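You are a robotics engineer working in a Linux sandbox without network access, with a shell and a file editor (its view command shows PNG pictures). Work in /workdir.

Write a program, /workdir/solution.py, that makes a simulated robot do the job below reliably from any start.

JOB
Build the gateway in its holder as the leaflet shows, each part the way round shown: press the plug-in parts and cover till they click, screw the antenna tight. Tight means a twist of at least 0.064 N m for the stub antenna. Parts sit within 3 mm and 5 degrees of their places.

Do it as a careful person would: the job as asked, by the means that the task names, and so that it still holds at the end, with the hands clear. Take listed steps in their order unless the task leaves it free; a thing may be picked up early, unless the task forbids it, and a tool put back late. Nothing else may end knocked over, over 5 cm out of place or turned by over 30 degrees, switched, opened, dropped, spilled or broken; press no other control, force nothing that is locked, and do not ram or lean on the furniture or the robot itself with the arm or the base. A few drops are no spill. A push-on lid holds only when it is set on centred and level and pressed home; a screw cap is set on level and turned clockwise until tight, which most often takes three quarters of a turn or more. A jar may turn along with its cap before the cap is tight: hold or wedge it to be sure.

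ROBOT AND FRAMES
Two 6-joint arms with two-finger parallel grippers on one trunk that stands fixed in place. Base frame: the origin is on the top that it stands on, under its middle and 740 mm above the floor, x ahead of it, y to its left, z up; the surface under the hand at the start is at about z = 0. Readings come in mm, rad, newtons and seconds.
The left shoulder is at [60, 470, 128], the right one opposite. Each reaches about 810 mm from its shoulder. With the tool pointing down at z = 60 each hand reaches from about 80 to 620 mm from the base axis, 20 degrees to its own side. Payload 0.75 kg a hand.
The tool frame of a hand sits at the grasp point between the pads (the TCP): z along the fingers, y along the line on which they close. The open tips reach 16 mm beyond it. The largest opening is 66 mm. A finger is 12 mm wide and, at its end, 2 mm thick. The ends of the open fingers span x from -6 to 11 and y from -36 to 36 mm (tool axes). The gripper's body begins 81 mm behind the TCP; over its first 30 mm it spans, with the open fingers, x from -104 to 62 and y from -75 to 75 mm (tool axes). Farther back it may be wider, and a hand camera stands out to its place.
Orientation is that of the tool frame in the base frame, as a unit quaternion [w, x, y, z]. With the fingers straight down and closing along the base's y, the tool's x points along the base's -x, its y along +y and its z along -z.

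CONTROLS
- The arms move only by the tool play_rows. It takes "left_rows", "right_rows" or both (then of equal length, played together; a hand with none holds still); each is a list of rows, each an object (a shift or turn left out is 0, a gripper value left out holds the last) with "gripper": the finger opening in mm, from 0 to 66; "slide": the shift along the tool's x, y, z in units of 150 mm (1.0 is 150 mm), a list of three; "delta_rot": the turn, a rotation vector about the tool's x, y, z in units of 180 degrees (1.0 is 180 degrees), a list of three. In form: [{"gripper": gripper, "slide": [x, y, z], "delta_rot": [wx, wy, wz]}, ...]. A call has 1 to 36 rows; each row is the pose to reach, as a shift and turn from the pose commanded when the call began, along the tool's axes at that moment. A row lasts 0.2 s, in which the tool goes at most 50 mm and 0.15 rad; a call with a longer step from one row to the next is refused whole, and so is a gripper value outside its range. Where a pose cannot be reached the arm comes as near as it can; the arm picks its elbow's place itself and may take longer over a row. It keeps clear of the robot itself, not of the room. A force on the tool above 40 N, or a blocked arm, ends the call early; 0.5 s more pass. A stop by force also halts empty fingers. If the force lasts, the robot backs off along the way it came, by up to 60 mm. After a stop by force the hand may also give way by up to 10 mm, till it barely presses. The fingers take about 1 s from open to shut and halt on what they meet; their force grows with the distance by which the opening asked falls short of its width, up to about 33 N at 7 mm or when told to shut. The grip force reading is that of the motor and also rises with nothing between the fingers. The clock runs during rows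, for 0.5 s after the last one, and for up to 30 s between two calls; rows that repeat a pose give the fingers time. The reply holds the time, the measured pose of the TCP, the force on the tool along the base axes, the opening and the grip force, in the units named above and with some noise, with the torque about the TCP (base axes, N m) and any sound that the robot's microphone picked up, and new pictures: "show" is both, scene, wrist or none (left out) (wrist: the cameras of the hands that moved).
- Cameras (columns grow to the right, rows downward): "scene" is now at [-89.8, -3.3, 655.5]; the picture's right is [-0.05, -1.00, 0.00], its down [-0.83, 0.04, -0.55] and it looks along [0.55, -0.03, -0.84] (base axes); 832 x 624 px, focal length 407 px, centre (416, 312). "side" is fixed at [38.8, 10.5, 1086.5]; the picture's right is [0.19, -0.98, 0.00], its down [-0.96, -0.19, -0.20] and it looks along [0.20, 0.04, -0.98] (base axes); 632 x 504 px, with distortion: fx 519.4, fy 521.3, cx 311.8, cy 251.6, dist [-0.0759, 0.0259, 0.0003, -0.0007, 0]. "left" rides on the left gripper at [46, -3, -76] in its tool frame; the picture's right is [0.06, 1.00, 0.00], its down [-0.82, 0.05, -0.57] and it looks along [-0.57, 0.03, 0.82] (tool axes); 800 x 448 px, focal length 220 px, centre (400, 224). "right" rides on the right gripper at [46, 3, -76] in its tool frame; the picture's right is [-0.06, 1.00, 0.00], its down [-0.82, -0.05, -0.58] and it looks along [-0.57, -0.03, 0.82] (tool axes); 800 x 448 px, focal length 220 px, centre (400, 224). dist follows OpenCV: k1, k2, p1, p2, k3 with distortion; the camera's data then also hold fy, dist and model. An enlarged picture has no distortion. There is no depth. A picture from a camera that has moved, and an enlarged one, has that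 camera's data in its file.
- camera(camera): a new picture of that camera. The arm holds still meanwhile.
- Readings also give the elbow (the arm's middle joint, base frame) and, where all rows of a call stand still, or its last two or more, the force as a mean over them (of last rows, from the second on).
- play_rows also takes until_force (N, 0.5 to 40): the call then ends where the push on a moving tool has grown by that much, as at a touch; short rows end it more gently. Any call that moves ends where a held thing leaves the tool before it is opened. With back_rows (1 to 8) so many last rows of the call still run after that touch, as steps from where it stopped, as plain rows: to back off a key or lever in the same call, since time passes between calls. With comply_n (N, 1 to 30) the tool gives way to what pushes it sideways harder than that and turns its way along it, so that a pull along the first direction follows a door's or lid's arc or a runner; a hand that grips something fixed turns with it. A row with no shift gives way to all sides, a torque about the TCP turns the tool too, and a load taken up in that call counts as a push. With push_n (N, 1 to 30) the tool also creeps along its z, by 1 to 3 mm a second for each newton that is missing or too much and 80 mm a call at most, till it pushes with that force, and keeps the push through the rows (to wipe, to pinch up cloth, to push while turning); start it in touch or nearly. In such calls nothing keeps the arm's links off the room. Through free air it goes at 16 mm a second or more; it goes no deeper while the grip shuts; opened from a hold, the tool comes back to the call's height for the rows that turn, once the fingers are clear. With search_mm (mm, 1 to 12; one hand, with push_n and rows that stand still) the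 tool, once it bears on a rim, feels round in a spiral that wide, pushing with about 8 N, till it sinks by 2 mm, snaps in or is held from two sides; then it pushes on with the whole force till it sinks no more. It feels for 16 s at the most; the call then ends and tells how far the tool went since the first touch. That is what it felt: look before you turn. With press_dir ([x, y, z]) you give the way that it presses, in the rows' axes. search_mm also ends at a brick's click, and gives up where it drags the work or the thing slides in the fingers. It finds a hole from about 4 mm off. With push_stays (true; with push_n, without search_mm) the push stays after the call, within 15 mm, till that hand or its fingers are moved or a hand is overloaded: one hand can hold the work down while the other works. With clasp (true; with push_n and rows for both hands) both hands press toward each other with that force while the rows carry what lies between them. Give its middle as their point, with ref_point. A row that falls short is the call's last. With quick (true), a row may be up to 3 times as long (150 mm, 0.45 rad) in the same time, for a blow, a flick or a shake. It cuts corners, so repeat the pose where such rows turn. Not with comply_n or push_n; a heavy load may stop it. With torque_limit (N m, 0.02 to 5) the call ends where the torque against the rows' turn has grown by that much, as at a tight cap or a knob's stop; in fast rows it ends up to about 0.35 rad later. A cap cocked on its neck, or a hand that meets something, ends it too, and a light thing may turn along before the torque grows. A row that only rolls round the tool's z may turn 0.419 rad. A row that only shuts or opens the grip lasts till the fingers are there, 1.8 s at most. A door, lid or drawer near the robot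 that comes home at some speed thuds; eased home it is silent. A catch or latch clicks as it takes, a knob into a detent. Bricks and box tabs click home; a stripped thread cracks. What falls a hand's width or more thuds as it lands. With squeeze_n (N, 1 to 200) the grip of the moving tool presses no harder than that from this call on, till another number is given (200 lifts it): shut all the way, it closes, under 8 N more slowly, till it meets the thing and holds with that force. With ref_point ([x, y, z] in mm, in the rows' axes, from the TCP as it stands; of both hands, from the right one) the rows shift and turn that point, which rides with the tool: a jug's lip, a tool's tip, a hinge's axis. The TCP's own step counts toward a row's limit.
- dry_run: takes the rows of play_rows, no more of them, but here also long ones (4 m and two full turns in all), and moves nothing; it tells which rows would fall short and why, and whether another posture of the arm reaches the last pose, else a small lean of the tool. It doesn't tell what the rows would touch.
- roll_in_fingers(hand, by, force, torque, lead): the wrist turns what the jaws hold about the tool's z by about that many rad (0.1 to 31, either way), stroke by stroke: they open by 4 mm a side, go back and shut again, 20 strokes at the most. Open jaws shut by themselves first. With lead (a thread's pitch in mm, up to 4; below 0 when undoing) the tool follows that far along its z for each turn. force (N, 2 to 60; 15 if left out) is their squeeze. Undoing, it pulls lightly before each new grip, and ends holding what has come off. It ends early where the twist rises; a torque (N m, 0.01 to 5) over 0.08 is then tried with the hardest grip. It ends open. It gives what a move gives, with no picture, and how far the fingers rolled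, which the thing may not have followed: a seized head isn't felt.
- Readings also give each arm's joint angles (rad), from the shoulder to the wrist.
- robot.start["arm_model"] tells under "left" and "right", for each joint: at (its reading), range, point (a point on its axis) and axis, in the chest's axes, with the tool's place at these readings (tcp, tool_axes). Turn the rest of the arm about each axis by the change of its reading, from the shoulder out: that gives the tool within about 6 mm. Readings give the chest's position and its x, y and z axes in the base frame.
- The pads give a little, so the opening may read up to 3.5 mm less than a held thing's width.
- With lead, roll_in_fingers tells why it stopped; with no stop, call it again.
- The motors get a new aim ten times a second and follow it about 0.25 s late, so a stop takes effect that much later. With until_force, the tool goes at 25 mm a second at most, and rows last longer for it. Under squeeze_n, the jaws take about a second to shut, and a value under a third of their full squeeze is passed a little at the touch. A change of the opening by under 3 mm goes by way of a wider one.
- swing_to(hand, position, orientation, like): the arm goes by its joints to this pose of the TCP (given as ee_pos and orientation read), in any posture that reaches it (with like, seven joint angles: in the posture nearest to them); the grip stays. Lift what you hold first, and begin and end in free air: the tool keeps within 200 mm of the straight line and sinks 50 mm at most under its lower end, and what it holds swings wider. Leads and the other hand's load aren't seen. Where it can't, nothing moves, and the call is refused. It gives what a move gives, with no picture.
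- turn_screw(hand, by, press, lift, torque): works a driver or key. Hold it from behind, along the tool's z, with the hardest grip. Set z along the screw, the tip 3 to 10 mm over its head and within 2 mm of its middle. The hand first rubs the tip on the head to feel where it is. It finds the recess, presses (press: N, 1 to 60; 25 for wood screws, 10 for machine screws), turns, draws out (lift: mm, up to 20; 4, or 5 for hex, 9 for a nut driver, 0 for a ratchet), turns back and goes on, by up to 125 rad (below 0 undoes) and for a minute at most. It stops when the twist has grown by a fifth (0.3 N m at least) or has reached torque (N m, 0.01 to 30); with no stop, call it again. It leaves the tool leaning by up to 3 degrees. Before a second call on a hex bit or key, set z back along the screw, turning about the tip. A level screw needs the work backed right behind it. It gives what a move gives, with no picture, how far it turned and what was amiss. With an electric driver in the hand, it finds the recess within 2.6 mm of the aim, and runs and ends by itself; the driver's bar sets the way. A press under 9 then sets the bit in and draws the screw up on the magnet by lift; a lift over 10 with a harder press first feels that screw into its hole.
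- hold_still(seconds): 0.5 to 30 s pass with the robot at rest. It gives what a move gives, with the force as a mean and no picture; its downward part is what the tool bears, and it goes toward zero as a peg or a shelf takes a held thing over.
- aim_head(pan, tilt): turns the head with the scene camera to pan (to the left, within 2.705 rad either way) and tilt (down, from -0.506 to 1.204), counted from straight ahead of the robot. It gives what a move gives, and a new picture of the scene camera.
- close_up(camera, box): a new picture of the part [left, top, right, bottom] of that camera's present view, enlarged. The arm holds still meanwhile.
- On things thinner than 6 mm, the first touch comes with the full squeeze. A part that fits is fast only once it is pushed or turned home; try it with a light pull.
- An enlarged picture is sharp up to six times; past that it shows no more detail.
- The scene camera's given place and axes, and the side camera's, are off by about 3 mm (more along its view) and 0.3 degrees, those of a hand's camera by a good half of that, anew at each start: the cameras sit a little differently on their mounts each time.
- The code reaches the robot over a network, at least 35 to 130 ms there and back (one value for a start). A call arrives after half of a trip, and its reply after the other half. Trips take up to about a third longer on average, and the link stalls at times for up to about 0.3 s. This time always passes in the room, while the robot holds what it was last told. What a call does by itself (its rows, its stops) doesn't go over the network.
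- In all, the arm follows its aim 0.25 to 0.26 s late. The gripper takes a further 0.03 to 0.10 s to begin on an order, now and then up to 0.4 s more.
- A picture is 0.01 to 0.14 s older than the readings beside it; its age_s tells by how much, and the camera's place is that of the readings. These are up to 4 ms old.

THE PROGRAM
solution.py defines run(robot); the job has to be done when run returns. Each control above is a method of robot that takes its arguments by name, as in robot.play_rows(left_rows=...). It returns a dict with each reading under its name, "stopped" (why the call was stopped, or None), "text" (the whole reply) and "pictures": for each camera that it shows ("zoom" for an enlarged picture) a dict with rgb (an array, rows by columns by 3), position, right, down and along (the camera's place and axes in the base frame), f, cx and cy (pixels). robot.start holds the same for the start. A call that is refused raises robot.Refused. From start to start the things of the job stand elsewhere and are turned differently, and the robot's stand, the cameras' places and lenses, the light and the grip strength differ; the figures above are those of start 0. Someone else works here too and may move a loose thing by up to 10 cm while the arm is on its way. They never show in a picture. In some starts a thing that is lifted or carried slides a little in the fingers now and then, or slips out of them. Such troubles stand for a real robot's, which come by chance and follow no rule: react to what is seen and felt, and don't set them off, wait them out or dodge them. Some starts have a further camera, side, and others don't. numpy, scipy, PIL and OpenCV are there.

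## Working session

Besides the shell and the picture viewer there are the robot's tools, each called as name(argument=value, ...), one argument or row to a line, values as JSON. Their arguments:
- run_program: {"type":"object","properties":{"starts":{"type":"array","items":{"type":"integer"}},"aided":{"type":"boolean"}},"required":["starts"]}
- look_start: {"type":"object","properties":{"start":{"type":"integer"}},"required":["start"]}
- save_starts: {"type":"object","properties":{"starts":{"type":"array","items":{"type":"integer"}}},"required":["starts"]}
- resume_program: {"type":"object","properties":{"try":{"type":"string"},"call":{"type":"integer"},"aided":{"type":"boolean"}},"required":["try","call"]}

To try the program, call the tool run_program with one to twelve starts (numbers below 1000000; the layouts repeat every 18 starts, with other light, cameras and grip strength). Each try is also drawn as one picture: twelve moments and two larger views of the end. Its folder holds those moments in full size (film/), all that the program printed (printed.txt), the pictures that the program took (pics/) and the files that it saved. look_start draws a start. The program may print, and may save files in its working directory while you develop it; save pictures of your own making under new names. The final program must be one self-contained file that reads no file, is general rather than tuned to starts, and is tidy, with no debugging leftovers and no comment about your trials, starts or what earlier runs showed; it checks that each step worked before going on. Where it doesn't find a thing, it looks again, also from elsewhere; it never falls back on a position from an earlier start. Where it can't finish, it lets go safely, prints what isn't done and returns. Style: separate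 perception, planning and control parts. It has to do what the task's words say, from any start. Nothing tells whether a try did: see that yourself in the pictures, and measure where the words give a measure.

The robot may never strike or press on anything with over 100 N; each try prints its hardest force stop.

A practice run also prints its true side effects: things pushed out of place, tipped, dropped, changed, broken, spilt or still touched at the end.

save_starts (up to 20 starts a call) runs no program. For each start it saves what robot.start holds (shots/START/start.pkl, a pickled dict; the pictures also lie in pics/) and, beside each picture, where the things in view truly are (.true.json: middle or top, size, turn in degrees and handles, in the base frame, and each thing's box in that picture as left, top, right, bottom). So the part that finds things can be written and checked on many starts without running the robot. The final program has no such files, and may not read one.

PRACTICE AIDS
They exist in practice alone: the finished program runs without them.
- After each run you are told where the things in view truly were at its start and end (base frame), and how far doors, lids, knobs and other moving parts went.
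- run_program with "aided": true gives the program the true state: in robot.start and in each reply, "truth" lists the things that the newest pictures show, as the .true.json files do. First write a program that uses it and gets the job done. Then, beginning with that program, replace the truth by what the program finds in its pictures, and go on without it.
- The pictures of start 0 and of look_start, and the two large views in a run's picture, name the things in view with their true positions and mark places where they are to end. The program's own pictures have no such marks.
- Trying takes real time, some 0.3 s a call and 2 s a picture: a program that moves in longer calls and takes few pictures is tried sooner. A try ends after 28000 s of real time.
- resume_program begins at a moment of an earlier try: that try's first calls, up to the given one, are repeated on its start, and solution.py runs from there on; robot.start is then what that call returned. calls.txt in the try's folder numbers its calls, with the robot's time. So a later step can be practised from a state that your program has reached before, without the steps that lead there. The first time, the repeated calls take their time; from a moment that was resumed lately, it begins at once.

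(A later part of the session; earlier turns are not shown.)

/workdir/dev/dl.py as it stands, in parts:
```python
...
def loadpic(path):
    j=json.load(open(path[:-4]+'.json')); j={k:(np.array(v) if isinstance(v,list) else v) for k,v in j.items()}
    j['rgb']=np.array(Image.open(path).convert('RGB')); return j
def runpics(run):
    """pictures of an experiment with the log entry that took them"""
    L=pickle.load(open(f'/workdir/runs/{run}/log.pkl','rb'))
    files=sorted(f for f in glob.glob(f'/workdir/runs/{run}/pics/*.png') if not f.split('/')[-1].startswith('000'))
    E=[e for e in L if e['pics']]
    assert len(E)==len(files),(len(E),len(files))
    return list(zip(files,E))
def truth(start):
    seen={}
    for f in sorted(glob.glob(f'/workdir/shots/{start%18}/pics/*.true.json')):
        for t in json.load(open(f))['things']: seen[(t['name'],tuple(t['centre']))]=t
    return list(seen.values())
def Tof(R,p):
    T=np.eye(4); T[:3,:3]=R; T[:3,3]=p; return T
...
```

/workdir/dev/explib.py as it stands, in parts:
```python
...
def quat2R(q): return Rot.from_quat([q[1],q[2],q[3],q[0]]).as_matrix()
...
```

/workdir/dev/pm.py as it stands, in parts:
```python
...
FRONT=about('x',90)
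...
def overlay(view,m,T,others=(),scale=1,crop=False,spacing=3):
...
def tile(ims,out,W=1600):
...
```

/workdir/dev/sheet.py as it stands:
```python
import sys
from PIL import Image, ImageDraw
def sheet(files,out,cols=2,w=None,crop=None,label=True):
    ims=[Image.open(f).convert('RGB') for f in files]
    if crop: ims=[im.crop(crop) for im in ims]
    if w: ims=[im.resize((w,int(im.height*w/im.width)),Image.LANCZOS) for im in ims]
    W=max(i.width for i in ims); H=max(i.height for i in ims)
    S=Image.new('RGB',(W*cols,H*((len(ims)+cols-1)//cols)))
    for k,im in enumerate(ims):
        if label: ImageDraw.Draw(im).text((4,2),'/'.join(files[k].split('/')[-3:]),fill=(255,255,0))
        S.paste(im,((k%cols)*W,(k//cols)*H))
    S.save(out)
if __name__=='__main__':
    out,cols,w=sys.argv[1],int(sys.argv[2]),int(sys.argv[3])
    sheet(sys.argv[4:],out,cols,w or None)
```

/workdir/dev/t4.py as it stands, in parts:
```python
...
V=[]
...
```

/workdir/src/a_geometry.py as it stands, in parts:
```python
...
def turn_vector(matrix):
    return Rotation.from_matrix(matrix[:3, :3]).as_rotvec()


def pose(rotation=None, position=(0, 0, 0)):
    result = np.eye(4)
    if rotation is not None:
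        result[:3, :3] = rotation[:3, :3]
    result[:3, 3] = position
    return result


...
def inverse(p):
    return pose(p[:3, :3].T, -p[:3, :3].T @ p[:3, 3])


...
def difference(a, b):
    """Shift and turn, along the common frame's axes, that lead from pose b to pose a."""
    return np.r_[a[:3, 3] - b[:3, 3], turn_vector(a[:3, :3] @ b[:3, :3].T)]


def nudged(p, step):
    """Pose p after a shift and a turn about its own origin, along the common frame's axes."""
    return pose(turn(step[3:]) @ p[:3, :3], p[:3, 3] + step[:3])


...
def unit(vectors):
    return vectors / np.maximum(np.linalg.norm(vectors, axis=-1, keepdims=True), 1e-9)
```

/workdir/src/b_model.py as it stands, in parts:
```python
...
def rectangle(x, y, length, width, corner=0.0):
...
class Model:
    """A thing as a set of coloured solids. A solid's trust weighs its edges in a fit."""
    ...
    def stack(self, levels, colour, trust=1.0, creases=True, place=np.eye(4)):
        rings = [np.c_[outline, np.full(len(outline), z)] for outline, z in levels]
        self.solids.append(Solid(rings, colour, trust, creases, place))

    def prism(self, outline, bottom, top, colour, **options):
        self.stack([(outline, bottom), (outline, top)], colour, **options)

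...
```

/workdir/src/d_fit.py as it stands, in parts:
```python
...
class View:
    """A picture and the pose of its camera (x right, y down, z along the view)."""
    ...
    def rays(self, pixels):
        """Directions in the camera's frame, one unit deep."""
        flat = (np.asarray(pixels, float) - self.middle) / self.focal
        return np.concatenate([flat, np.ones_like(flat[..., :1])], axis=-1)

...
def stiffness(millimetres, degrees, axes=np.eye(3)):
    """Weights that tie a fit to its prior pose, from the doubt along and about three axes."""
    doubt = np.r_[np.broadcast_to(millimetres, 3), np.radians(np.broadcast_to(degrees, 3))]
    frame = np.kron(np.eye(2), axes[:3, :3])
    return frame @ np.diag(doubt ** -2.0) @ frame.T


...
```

View /workdir/view/sheet0.png

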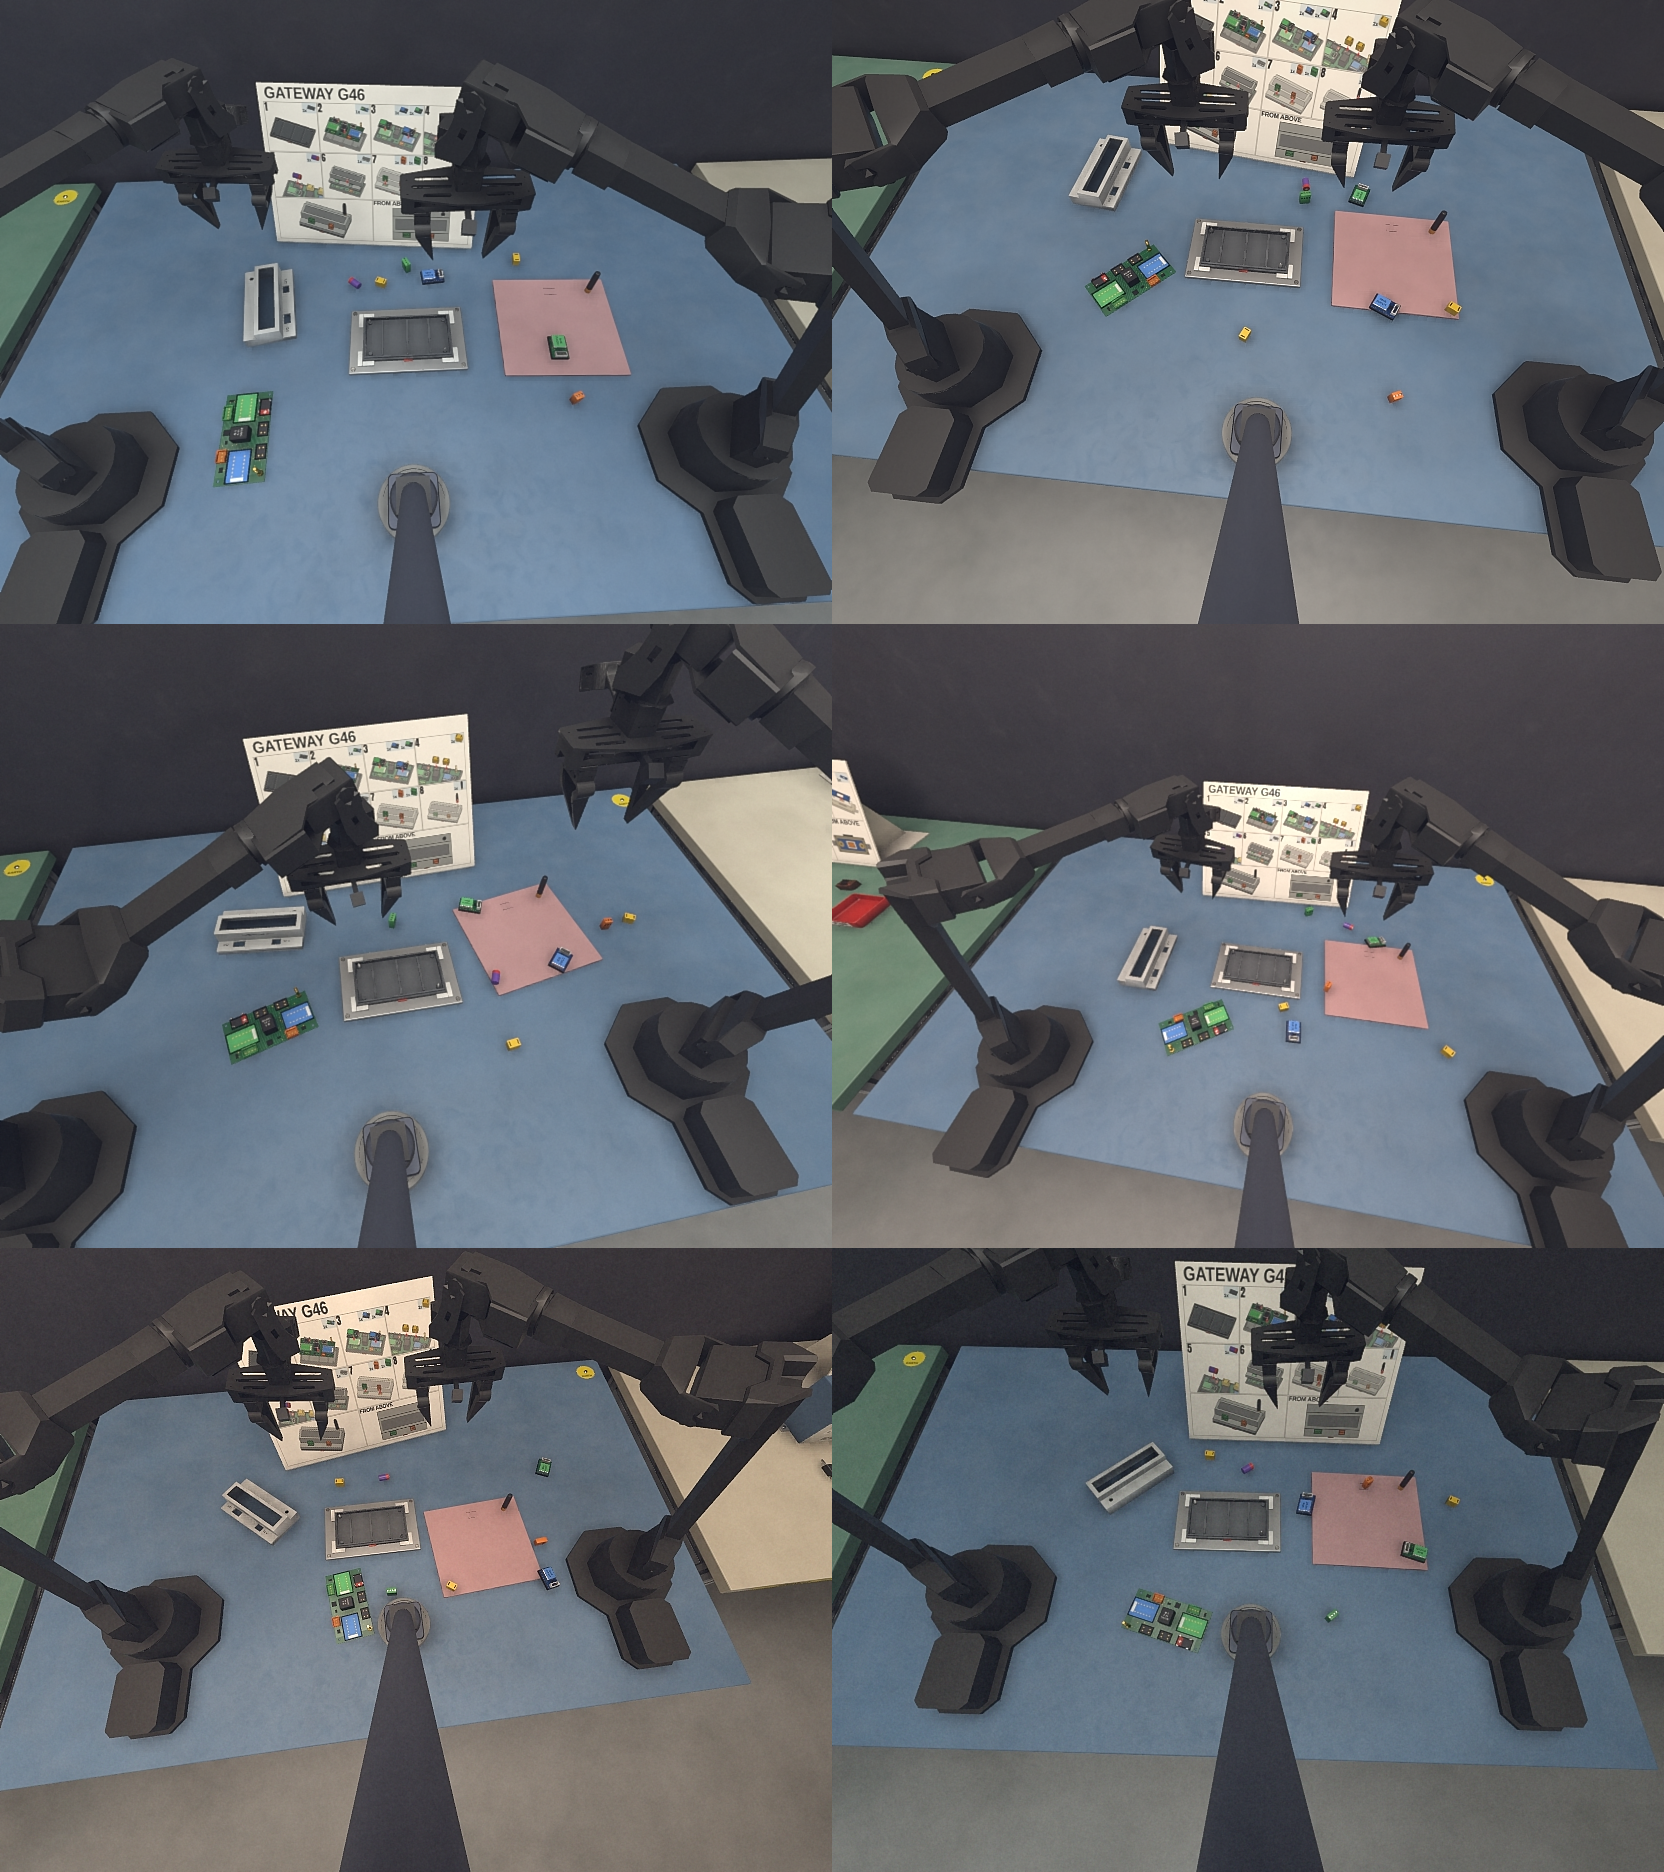

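```bash
cd /workdir/dev && python3 t4.py | sed -n 28,44p; python3 - <<'E'
from dl import *
for s in range(18):
    T=truth(s)
    sc=json.load(open(f'/workdir/shots/{s}/pics/000_scene.true.json'))['things']
    print(s,len(sc),' | '.join(f"{t['name'].split()[0][:3]}{t['name'].split()[-1][:1]} {t['centre'][0]:.0f},{t['centre'][1]:.0f},{t['yaw']:.0f}" for t in T))
print(json.dumps(T[0]))
st=pickle.load(open('../shots/0/start.pkl','rb')); print(st['arm_model']['left'])
E
```

```text
[-0.    2.15 -0.    0.14 -0.   -0.04] 1.119515199033916
tip top [10.69 -0.14 12.67]
tip top outer [10.74  1.38 12.75]
tip bot [ 0.78 -0.19 12.73]
notch inner [ 21.46   5.73 -41.76]
root bot [-25.71   8.08 -58.69]
round end inner [ 21.02   7.68 -62.18]
round end outer [ 22.21  25.23 -62.69]
hole tip [ 4.17  1.81 -4.67]
left 0 [-33.64  -0.03] -0.56
left 1 [-9.59 -0.05] -0.15
left 2 [-227.11   -2.11] -0.86
left 3 [-23.5    0.05] -0.25
left 4 [92.42 -0.32] 0.31
left 5 [-13.84   0.  ] -0.78
right 0 [-27.73   0.02] -0.36
right 1 [-11.77  -0.17] -0.14
0 13 maib 116,268,-177 | radm 247,-271,177 | inpm 424,-56,-85 | relr 458,-233,176 | relr 411,48,66 | bacc 413,101,47 | gatc 366,261,9 | sigt 449,-4,-156 | powt 150,-278,110 | stua 371,-360,-92 | gath 279,0,-90 | gatl 613,55,-96 | kitm 299,-282,-92
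1 13 maib 253,252,-46 | radm 488,-164,-19 | inpm 238,-202,-117 | relr 162,34,155 | relr 244,-317,58 | bacc 502,-55,-173 | gatc 486,351,-8 | sigt 464,-54,103 | powt 80,-210,112 | stua 410,-299,-91 | gath 329,50,-90 | kitm 337,-223,-91 | gatl 659,42,-98
2 13 maib 230,179,-73 | radm 423,-220,-112 | inpm 267,-354,-44 | relr 338,-528,-120 | relr 125,-217,97 | bacc 250,-223,-21 | gatc 431,197,-95 | sigt 410,-57,-22 | powt 330,-474,-93 | stua 428,-370,-79 | gath 279,-50,-90 | kitm 341,-310,-79 | gatl 625,-46,-87
3 13 maib 168,165,122 | radm 453,-238,-73 | inpm 186,-44,-178 | relr 237,-19,-68 | relr 188,-356,-131 | bacc 500,-172,-113 | gatc 319,321,-2 | sigt 533,-65,-64 | powt 298,-114,151 | stua 415,-295,-90 | gath 329,50,-90 | kitm 340,-220,-90 | gatl 665,38,-89
4 13 maib 61,110,-172 | radm 346,-386,-26 | inpm 63,-316,-167 | relr 69,-107,54 | relr 360,116,-94 | bacc 363,9,-84 | gatc 301,302,-132 | sigt 73,18,87 | powt 149,-322,95 | stua 242,-260,-86 | gath 229,50,-90 | gatl 550,60,-79 | kitm 162,-190,-86
5 13 maib 27,151,74 | radm 170,-311,71 | inpm 270,-106,-13 | relr 285,-407,62 | relr 385,97,-94 | bacc 355,15,-54 | gatc 324,260,131 | sigt 40,-144,129 | powt 317,-233,124 | stua 316,-306,-92 | gatl 527,-65,-90 | gath 229,50,-90 | kitm 243,-228,-92
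6 13 maib 178,285,75 | radm 477,-143,-97 | inpm 431,-377,146 | relr 58,-340,-16 | relr 303,-166,79 | bacc 425,-165,155 | gatc 336,205,-3 | sigt 277,-216,-122 | powt 238,-156,-68 | stua 426,-436,-88 | gath 329,-50,-90 | kitm 348,-364,-88 | gatl 646,-59,-101
7 13 maib 111,204,-41 | radm 129,-96,-142 | inpm 253,-130,51 | relr 249,45,107 | relr 225,-344,45 | bacc 489,-313,5 | gatc 399,411,-126 | sigt 497,-261,-179 | powt 472,-109,-117 | stua 450,-290,-90 | gath 329,50,-90 | kitm 375,-215,-90 | gatl 647,-11,-81
8 13 maib 200,236,104 | radm 580,-203,7 | inpm 447,-118,-156 | relr 258,-210,-68 | relr 124,-98,86 | bacc 616,-311,-112 | gatc 413,297,74 | sigt 516,-117,-152 | powt 327,-267,-120 | stua 426,-307,-82 | kitm 342,-242,-82 | gath 329,50,-90 | gatl 655,110,-91
9 13 maib 132,147,-71 | radm 460,-156,15 | inpm 512,-268,39 | relr 390,-225,-150 | relr 431,179,75 | bacc 475,26,94 | gatc 408,305,-92 | sigt 321,-263,-92 | powt 439,-12,-49 | stua 404,-315,-93 | gath 329,50,-90 | kitm 334,-235,-93 | gatl 664,-4,-99
10 13 maib 194,277,-161 | radm 609,-303,33 | inpm 356,-283,-101 | relr 226,-373,59 | relr 424,16,0 | bacc 509,-44,22 | gatc 412,298,70 | sigt 162,-4,44 | powt 325,-70,105 | stua 415,-295,-90 | gath 329,50,-90 | kitm 340,-220,-90 | gatl 663,34,-91
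11 13 maib 83,231,-139 | radm 27,-103,132 | inpm 338,-367,-98 | relr 494,-240,-87 | relr 271,-344,-162 | bacc 427,12,144 | gatc 367,408,-123 | sigt 429,-50,3 | powt 230,-116,97 | stua 348,-228,-92 | gath 279,100,-90 | kitm 275,-151,-92 | gatl 605,43,-88
12 13 maib 74,167,135 | radm 214,-111,107 | inpm 43,-287,56 | relr 313,-384,-90 | relr 420,22,-100 | bacc 434,140,-40 | gatc 359,322,98 | sigt 330,-199,171 | powt 458,-97,-118 | stua 365,-295,-90 | gath 279,50,-90 | kitm 290,-220,-90 | gatl 606,161,-81
13 13 maib 237,282,123 | radm 215,-274,51 | inpm 225,-501,-124 | relr 163,-211,106 | relr 445,45,154 | bacc 230,-368,-96 | gatc 408,154,-85 | sigt 309,-316,-14 | powt 453,-124,174 | stua 335,-379,-97 | kitm 271,-294,-97 | gath 329,-50,-90 | gatl 671,19,-84
14 13 maib 298,173,-179 | radm 471,-78,-29 | inpm 163,-252,129 | relr 454,-475,-170 | relr 621,-320,-51 | bacc 503,77,100 | gatc 384,330,8 | sigt 319,-382,-117 | powt 154,-79,42 | stua 353,-408,-94 | gath 329,-50,-90 | kitm 284,-327,-94 | gatl 665,14,-87
15 13 maib 67,207,175 | radm 253,-423,-45 | inpm 364,6,80 | relr 98,-85,35 | relr 32,-258,130 | bacc 73,-15,104 | gatc 274,307,-180 | sigt 323,-133,114 | powt 169,-175,175 | stua 306,-368,-83 | gatl 533,-97,-100 | kitm 223,-302,-83 | gath 229,0,-90
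16 13 maib 56,297,-130 | radm 167,-192,177 | inpm 336,-400,52 | relr 391,103,86 | relr 16,-119,-40 | bacc 443,-270,-166 | gatc 227,279,108 | sigt 376,57,108 | powt 411,-211,106 | stua 318,-343,-93 | gath 229,50,-90 | kitm 248,-263,-93 | gatl 553,2,-89
17 13 maib 119,158,-81 | radm 344,-394,161 | inpm 494,-318,28 | relr 67,-242,-135 | relr 109,-84,24 | bacc 414,-470,154 | gatc 383,267,-75 | sigt 409,-290,179 | powt 458,-308,105 | stua 394,-390,-98 | gath 329,-50,-90 | kitm 330,-305,-98 | gatl 612,25,-100
{"name": "main board", "centre": [119.0, 158.0, 16.0], "size": [147.0, 77.0, 32.0], "yaw": -81.0, "tilt": 0, "foot_top_z": [0.0, 32.0], "box": [188, 274, 255, 310]}
{'at': [0.60179, 0.13806, 0.0, 1.44356, 0.00052, 1.58162, 0.5976], 'range': [[-3.05433, 3.05433], [-1.81514, 1.22173], [0.0, 0.0], [0.03491, 3.10669], [-3.05433, 3.05433], [-1.8326, 2.19911], [-3.05433, 3.05433]], 'point': [[60.0, 470.0, -48.0], [60.0, 470.0, 0.0], [60.0, 470.0, 0.0], [142.7, 413.2, 289.0], [307.5, 300.0, 286.8], [389.9, 243.4, 285.7], [388.0, 244.6, 181.0]], 'axis': [[0.0, 0.0, -1.0], [0.5662, 0.8243, 0.0], [0.0, 0.0, 0.0], [0.5662, 0.8243, 0.0], [-0.8242, 0.5661, 0.0109], [0.5662, 0.8243, -0.0006], [0.0183, -0.0119, 0.9998]], 'slides': [False, False, False, False, False, False, False], 'tcp': [386.4, 245.8, 86.0], 'tool_axes': [[-0.9998, 0.0033, 0.0175], [0.0035, 0.9999, 0.0118], [-0.0175, 0.0119, -0.9998]]}
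```

```bash
cd /workdir/dev && cat >> t4.py <<'E'
print('----')
C=nudged(V[0].pose,s.x[:6]); tip=s.x[6:9]; notch=s.x[15:18]
def back(i,sd,u,p0,n):
    v=V[i]; d=C[:3,:3]@v.rays(np.array(u,float)+.5); o=C[:3,3].copy(); o[1]=sd*o[1]-v.gap/2; d[1]*=sd
    return o+d*((p0-o)@n)/(d@n)
nf=unit(np.cross(notch-tip,[0,1,0]))
for i,sd,u in[(4,-1,(240,209)),(6,-1,(278,210)),(2,-1,(190,209)),(0,-1,(125,205)),(6,1,(510,222)),(5,-1,(0,234)),(7,-1,(0,275)),(7,1,(799,339))]: print('outer',back(i,sd,u,tip,nf))
ni=unit(np.cross(notch-tip,s.x[12:15]-tip)); print(ni)
for u in [(196,216),(170,211),(125,205),(80,215),(45,245),(33,280),(47,313),(205,414),(222,407),(180,447),(270,300)]: print(u,back(0,-1,u,tip,ni))
E
python3 t4.py | sed -n '/----/,$p'
```

```text
----
outer [ 20.53  22.04 -37.06]
outer [ 20.42  22.33 -36.51]
outer [ 20.81  20.27 -38.45]
outer [ 20.74  22.57 -38.12]
outer [ 20.41  22.9  -36.45]
outer [ 17.85  17.66 -23.54]
outer [ 19.57  21.76 -32.23]
outer [ 20.33  22.96 -36.03]
[-0.    0.99  0.11]
(196, 216) [ 21.26   5.7  -41.45]
(170, 211) [ 24.5    6.08 -44.87]
(125, 205) [ 28.37   6.59 -49.49]
(80, 215) [ 29.44   7.06 -53.89]
(45, 245) [ 27.89   7.49 -57.92]
(33, 280) [ 24.99   7.76 -60.62]
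(47, 313) [ 20.8    7.9  -62.04]
(205, 414) [-19.48   7.64 -61.28]
(222, 407) [-24.15   7.35 -58.74]
(180, 447) [-18.41   8.23 -66.78]
(270, 300) [-14.99   4.78 -34.32]
```

```bash
cd /workdir/dev && cat >> pm.py <<'E'
def fingers(p,gap):
    m=Model(); dark=(40,41,48); dx,dz=p['dx'],p['dz']
    for s in(-1,1):
        def ring(x0,x1,y0,y1): return rectangle((x0+x1)/2+dx,s*(gap+y0+y1)/2,x1-x0,y1-y0)
        m.stack([(ring(p['r0'],p['r1'],p['ri'],p['ro']),-42+dz),(ring(p['t0'],p['t1'],p['ti'],p['to']),p['tz']+dz)],dark,creases=False)
        o=np.array([(21.5,-42),(-18.4,-42),(-24.5,-59),(21,-62.2),(27.9,-58),(29.4,-54),(28.4,-49.5)])+(dx,dz)
        a,b=sorted((-s*(gap/2+6.5),-s*(gap/2+25.2)))
        m.prism(o,a,b,dark,trust=0,place=FRONT)
        m.prism(ring(-20,21,8,25.2),-100,-61+dz,dark,trust=0)
    return m
PF=dict(dx=0,dz=0,r0=-18.4,r1=21.5,ri=5.8,ro=25.1,t0=.78,t1=10.7,ti=-.15,to=1.4,tz=12.7)
E
cat > t7.py <<'E'
from pm import *
D=[];ims=[]
for s in range(18):
    st=pickle.load(open(f'../shots/{s}/start.pkl','rb'))
    for h in('left','right'):
        v=View(st['pictures'][h]); T=Tof(quat2R(st[h+'_orientation']),st[h+'_ee_pos']); v.pose=inverse(T)@v.told
        m=fingers(PF,st[h+'_finger_gap'])
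        f=Fit(m,[(v,[])],np.eye(4),stiffness(3,.2),(12,8,5,3),up=-UP,spacing=3)
        d=difference(f.pose,np.eye(4))*[1,1,1,57.3,57.3,57.3]; print(s,h,round(f.score,2),d,v.pose[:3,3],round(v.focal),st[h+'_finger_gap']); 
        if f.score>.5: D.append(d)
        if s in(0,3,5): ims.append(overlay(v,m,f.pose))
print(len(D),np.mean(D,0),np.std(D,0))
tile(ims,'../view/a.png')
E
python3 t7.py
```

```text
0 left 0.91 [-1.61 -2.61  1.85  0.04 -0.08  0.04] [ 45.88  -3.25 -76.83] 220 65.9
0 right 0.89 [-2.87 -1.37  2.81 -0.03 -0.09 -0.01] [ 45.71   1.51 -77.3 ] 220 65.9
1 left 0.91 [-3.04  0.95  0.54  0.14 -0.05 -0.15] [ 46.15  -2.72 -76.83] 220 66.0
1 right 0.9 [-2.72 -0.41  2.37  0.   -0.16 -0.09] [ 45.61   2.82 -77.03] 220 66.0
2 left 0.9 [ 0.12 -1.06  1.48  0.03  0.01  0.05] [ 46.69  -3.57 -76.84] 220 66.1
2 right 0.92 [-2.72 -1.11  3.75 -0.01 -0.07 -0.12] [ 46.74   1.52 -77.08] 220 66.1
3 left 0.91 [-1.75  0.02  4.01  0.02 -0.11  0.07] [ 46.91  -2.9  -76.81] 220 66.0
3 right 0.92 [-1.06 -0.37  4.67 -0.03 -0.1  -0.02] [ 47.75   3.24 -77.  ] 220 66.0
4 left 0.92 [-3.37 -0.45  5.63  0.   -0.11  0.05] [ 46.86  -1.79 -76.69] 220 66.0
4 right 0.9 [-2.4   1.54  4.21 -0.08 -0.06 -0.01] [ 47.16   4.14 -77.32] 220 66.0
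5 left 0.9 [-2.87 -1.17  2.7   0.   -0.04  0.16] [ 46.62  -2.31 -76.4 ] 220 66.0
5 right 0.92 [-0.76  2.9   0.59  0.02  0.02 -0.18] [ 46.7    3.62 -77.05] 220 66.0
6 left 0.91 [-2.56 -0.14  5.66  0.11 -0.09 -0.09] [ 47.06  -2.59 -76.71] 220 66.0
6 right 0.91 [-1.18  0.81  4.41  0.02  0.11 -0.09] [ 47.51   2.64 -77.19] 220 66.0
7 left 0.9 [-3.85  0.05  4.43  0.1  -0.04 -0.14] [ 46.56  -2.18 -76.8 ] 220 65.9
7 right 0.92 [ 0.85  1.29  3.54  0.   -0.02 -0.07] [ 47.49   4.13 -77.23] 220 65.9
8 left 0.9 [-3.35 -1.57  5.5   0.02  0.09  0.11] [ 46.21  -3.45 -76.81] 220 66.1
8 right 0.92 [-2.25 -1.99  2.1   0.06  0.04 -0.18] [ 46.03   1.18 -77.4 ] 220 66.1
9 left 0.89 [-1.82 -0.14  2.02  0.06  0.    0.02] [ 45.98  -2.36 -76.9 ] 220 65.9
9 right 0.92 [-3.9   0.92  2.37 -0.06 -0.1   0.06] [ 45.46   3.8  -77.76] 220 65.9
10 left 0.91 [-2.97  1.23  4.16  0.06  0.04 -0.05] [ 46.72  -2.2  -76.71] 220 66.0
10 right 0.87 [ 1.05  1.46  2.4  -0.01 -0.01 -0.09] [ 46.68   4.31 -77.24] 220 66.0
11 left 0.93 [-4.68 -1.4   7.12  0.   -0.04  0.06] [ 46.05  -3.29 -76.53] 220 66.0
11 right 0.92 [-2.23 -0.47  0.01  0.01 -0.08 -0.11] [ 45.36   1.93 -77.59] 220 66.0
12 left 0.93 [-4.09 -0.29  4.57  0.07  0.01 -0.06] [ 46.22  -3.25 -76.63] 220 66.0
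12 right 0.91 [-2.75 -1.92  2.75 -0.04 -0.01 -0.03] [ 46.27   1.51 -77.3 ] 220 66.0
13 left 0.92 [-0.85  1.29  5.43  0.03 -0.04 -0.05] [ 47.32  -2.93 -77.02] 220 66.0
13 right 0.91 [-1.3  -1.06  1.69  0.03 -0.05 -0.2 ] [ 47.99   2.3  -77.39] 220 66.0
14 left 0.89 [-1.42  0.15  3.73 -0.03  0.02  0.14] [ 46.25  -3.59 -76.83] 220 65.9
14 right 0.91 [-3.21 -0.17  2.01 -0.01  0.07 -0.06] [ 45.67   1.49 -76.99] 220 65.9
15 left 0.91 [-5.06 -0.3   3.64  0.1  -0.07 -0.02] [ 45.82  -2.7  -76.62] 220 66.0
15 right 0.9 [-4.78 -0.87  3.97  0.02 -0.06 -0.13] [ 45.38   2.88 -77.24] 220 66.0
16 left 0.91 [-2.34  0.58  5.38  0.1  -0.07 -0.08] [ 46.    -2.92 -76.64] 220 65.9
16 right 0.91 [-3.48 -0.76  3.1   0.06 -0.13 -0.25] [ 45.28   2.85 -77.04] 220 65.9
17 left 0.86 [-3.55  0.42  3.88  0.02 -0.04  0.02] [ 46.05  -2.18 -76.51] 220 66.0
17 right 0.91 [-2.43  0.18  2.28 -0.01 -0.02 -0.02] [ 45.52   3.65 -77.03] 220 66.0
36 [-2.42 -0.16  3.35  0.02 -0.04 -0.04] [1.42 1.15 1.6  0.05 0.06 0.09]
```

View /workdir/view/a.png

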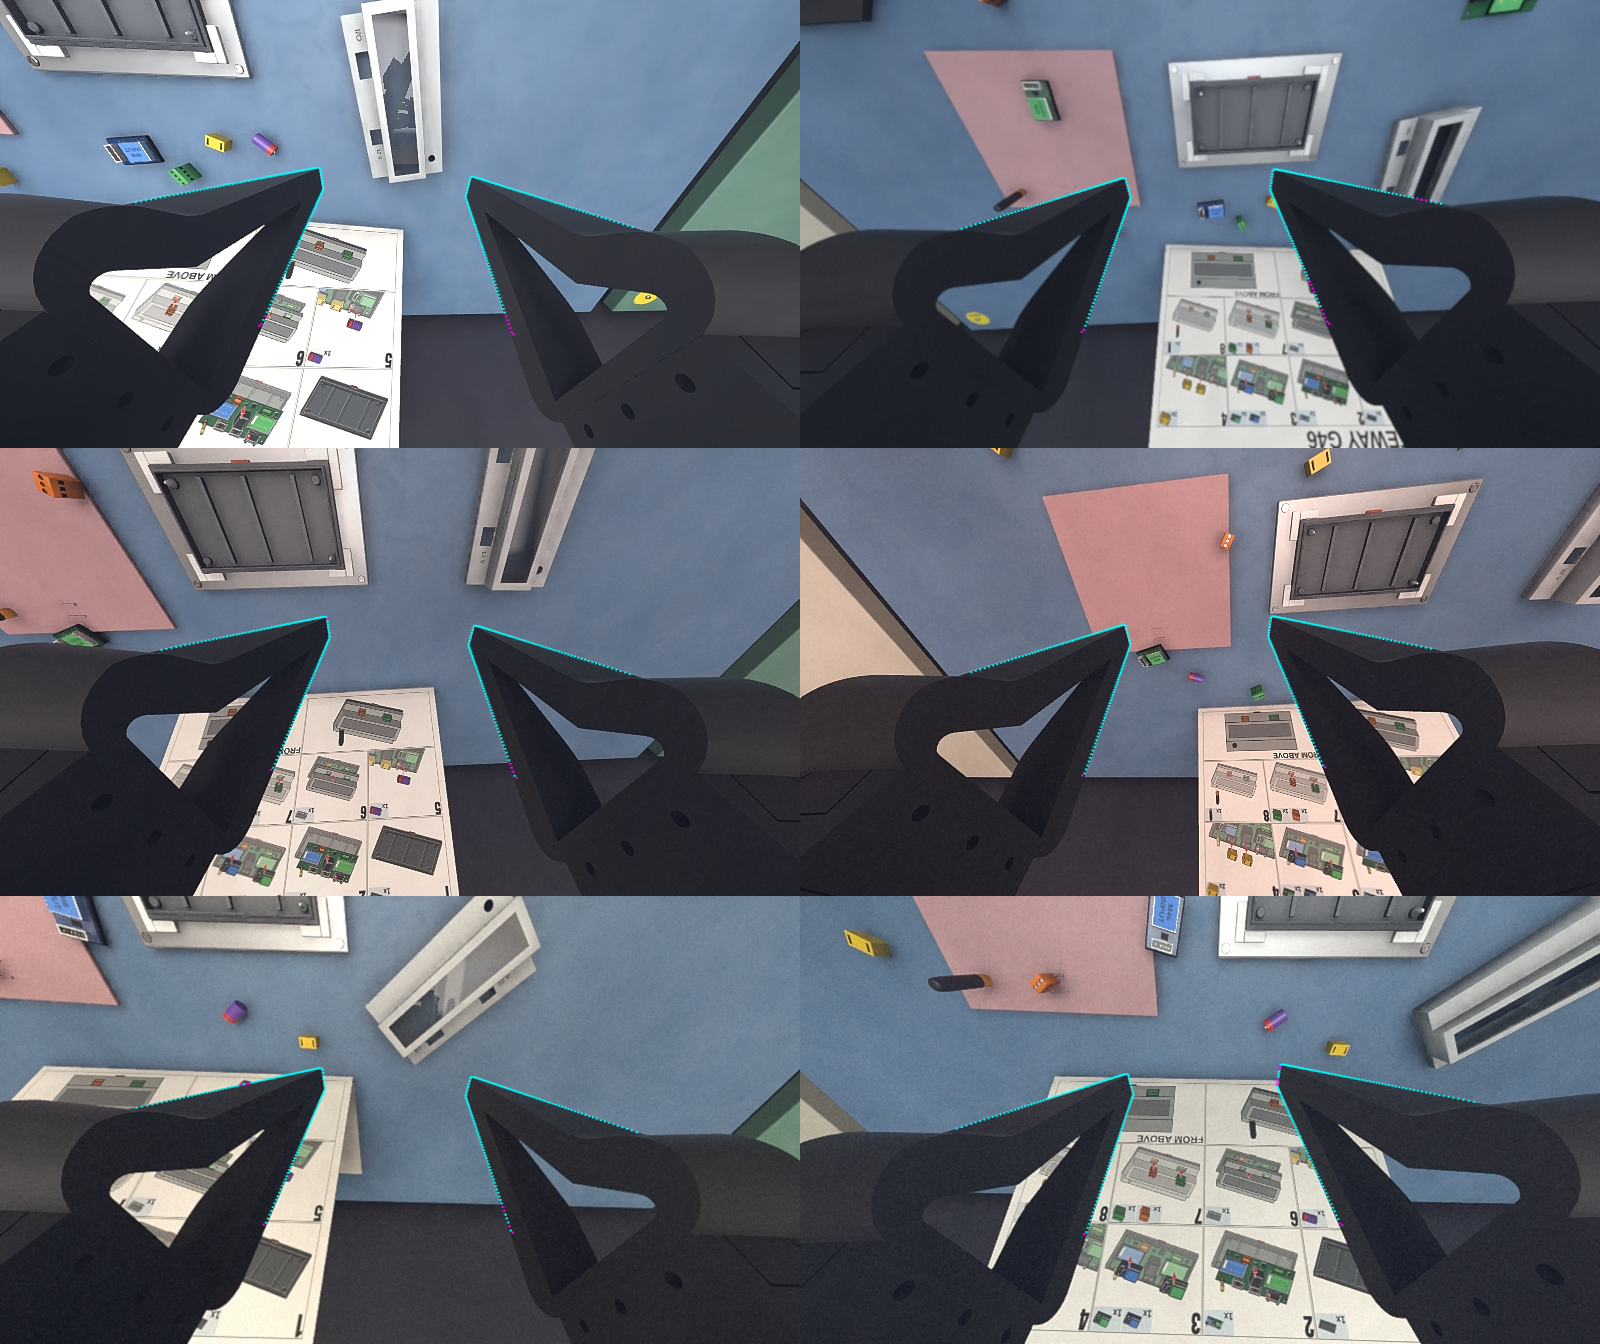

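```bash
cd /workdir/dev && python3 - <<'E'
from pm import *
for run in('007_start9','008_start0'):
    for f,e in runpics(run):
        if e['tag'] in('id1','id2'): continue
        h='right' if 'right' in f else 'left' if 'left' in f else None
        s=''
        if h:
            v=View(loadpic(f)); r=e['r']; T=Tof(quat2R(r[h+'_orientation']),r[h+'_ee_pos']); M=inverse(T)@v.told; s=f'{M[:3,3]} {np.degrees(turn_vector(M))}'
        print(f[-25:],e['tag'],s)
E
ls ../runs/006_start11/pics/*zoom.png | wc -l; ls ../runs/006_start0/pics/*zoom.png | wc -l; cd ..; python3 dev/sheet.py view/a.png 3 560 runs/008_start0/pics/0{19,20,21,22}_zoom.png runs/008_start0/pics/1{48,51,57,60,64,71,75,78}_zoom.png $(ls runs/007_start9/pics/*zoom.png | sed -n '1p;2p;5p;6p;9p;10p')
```

```text
start9/pics/006_right.png input module [ 45.39   2.21 -77.36] [-26.93 -28.61  90.09]
_start9/pics/007_zoom.png input module 
start9/pics/009_right.png input module [ 46.53   1.48 -77.65] [-26.75 -28.43  90.28]
_start9/pics/010_zoom.png input module 
start9/pics/013_right.png input module [ 47.81   3.01 -77.53] [-26.88 -28.38  90.14]
_start9/pics/014_zoom.png input module 
start9/pics/016_right.png input module [ 46.06   4.3  -77.46] [-26.94 -28.47  90.2 ]
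_start9/pics/017_zoom.png input module 
start9/pics/022_right.png relay [ 48.17   2.65 -77.3 ] [-26.96 -28.4   90.23]
_start9/pics/023_zoom.png relay 
start9/pics/025_right.png relay [ 46.4    4.44 -77.37] [-26.98 -28.54  90.19]
_start9/pics/026_zoom.png relay 
start9/pics/028_right.png relay [ 44.89   2.58 -77.36] [-26.88 -28.69  90.16]
_start9/pics/029_zoom.png relay 
start9/pics/032_right.png relay [ 46.21   1.58 -77.03] [-26.71 -28.52  89.98]
_start9/pics/033_zoom.png relay 
start9/pics/039_right.png signal terminal [ 47.03   4.17 -77.51] [-26.93 -28.46  90.19]
_start9/pics/040_zoom.png signal terminal 
start9/pics/042_right.png signal terminal [ 45.09   3.54 -77.27] [-26.92 -28.6   90.14]
_start9/pics/043_zoom.png signal terminal 
start9/pics/045_right.png signal terminal [ 45.88   1.48 -77.4 ] [-26.84 -28.63  90.13]
_start9/pics/046_zoom.png signal terminal 
start9/pics/049_right.png signal terminal [ 47.99   2.03 -77.44] [-26.81 -28.46  90.26]
_start9/pics/050_zoom.png signal terminal 
start9/pics/053_right.png power terminal [ 46.88   0.85 -78.73] [-26.54 -28.52  90.15]
_start9/pics/054_zoom.png power terminal 
start9/pics/056_right.png power terminal [ 47.05   1.46 -77.47] [-26.76 -28.56  90.15]
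_start9/pics/057_zoom.png power terminal 
start9/pics/061_right.png stub antenna [ 47.84   3.45 -77.56] [-26.9  -28.5   90.19]
_start9/pics/062_zoom.png stub antenna 
start9/pics/064_right.png stub antenna [ 45.78   4.12 -77.67] [-27.   -28.61  90.23]
_start9/pics/065_zoom.png stub antenna 
start9/pics/067_right.png stub antenna [ 44.9    2.07 -77.51] [-26.85 -28.61  90.12]
_start9/pics/068_zoom.png stub antenna 
start9/pics/072_scene.png gripper 
_start9/pics/073_zoom.png gripper 
start9/pics/075_scene.png gripper 
_start9/pics/076_zoom.png gripper 
start9/pics/078_scene.png gripper 
_start9/pics/079_zoom.png gripper 
_start0/pics/005_left.png fing [ 46.99  -2.67 -77.26] [-28.05 -26.34  83.63]
_start0/pics/006_zoom.png fing 
_start0/pics/008_left.png fing [ 46.99  -2.67 -77.16] [-28.06 -26.34  83.6 ]
_start0/pics/009_zoom.png fing 
_start0/pics/011_left.png fing [ 46.91  -2.72 -77.27] [-28.06 -26.33  83.58]
_start0/pics/012_zoom.png fing 
_start0/pics/014_left.png fing [ 46.91  -2.72 -77.27] [-28.04 -26.33  83.56]
_start0/pics/015_zoom.png fing 
_start0/pics/019_zoom.png near 
_start0/pics/020_zoom.png near 
_start0/pics/021_zoom.png near 
_start0/pics/022_zoom.png near 
start0/pics/147_right.png stub antenna [ 44.71   2.7  -76.77] [-26.95 -28.52  90.17]
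_start0/pics/148_zoom.png stub antenna 
start0/pics/150_right.png stub antenna [ 46.4    1.68 -77.36] [-26.82 -28.55  90.23]
_start0/pics/151_zoom.png stub antenna 
start0/pics/156_right.png power terminal [ 46.82   4.06 -78.04] [-26.87 -28.56  90.22]
_start0/pics/157_zoom.png power terminal 
start0/pics/159_right.png power terminal [ 44.58   3.74 -76.77] [-26.85 -28.5   90.11]
_start0/pics/160_zoom.png power terminal 
start0/pics/163_right.png power terminal [ 44.92   1.79 -76.68] [-26.82 -28.48  90.18]
_start0/pics/164_zoom.png power terminal 
_start0/pics/170_left.png backup cell [ 46.35  -2.3  -76.64] [-28.12 -26.49  83.56]
_start0/pics/171_zoom.png backup cell 
_start0/pics/174_left.png backup cell [ 45.99  -2.74 -76.89] [-28.06 -26.5   83.58]
_start0/pics/175_zoom.png backup cell 
_start0/pics/177_left.png backup cell [ 46.38  -3.57 -76.71] [-28.1  -26.47  83.56]
_start0/pics/178_zoom.png backup cell 
_start0/pics/180_left.png backup cell [ 47.08  -3.35 -76.52] [-28.09 -26.41  83.61]
_start0/pics/181_zoom.png backup cell 
37
29
```

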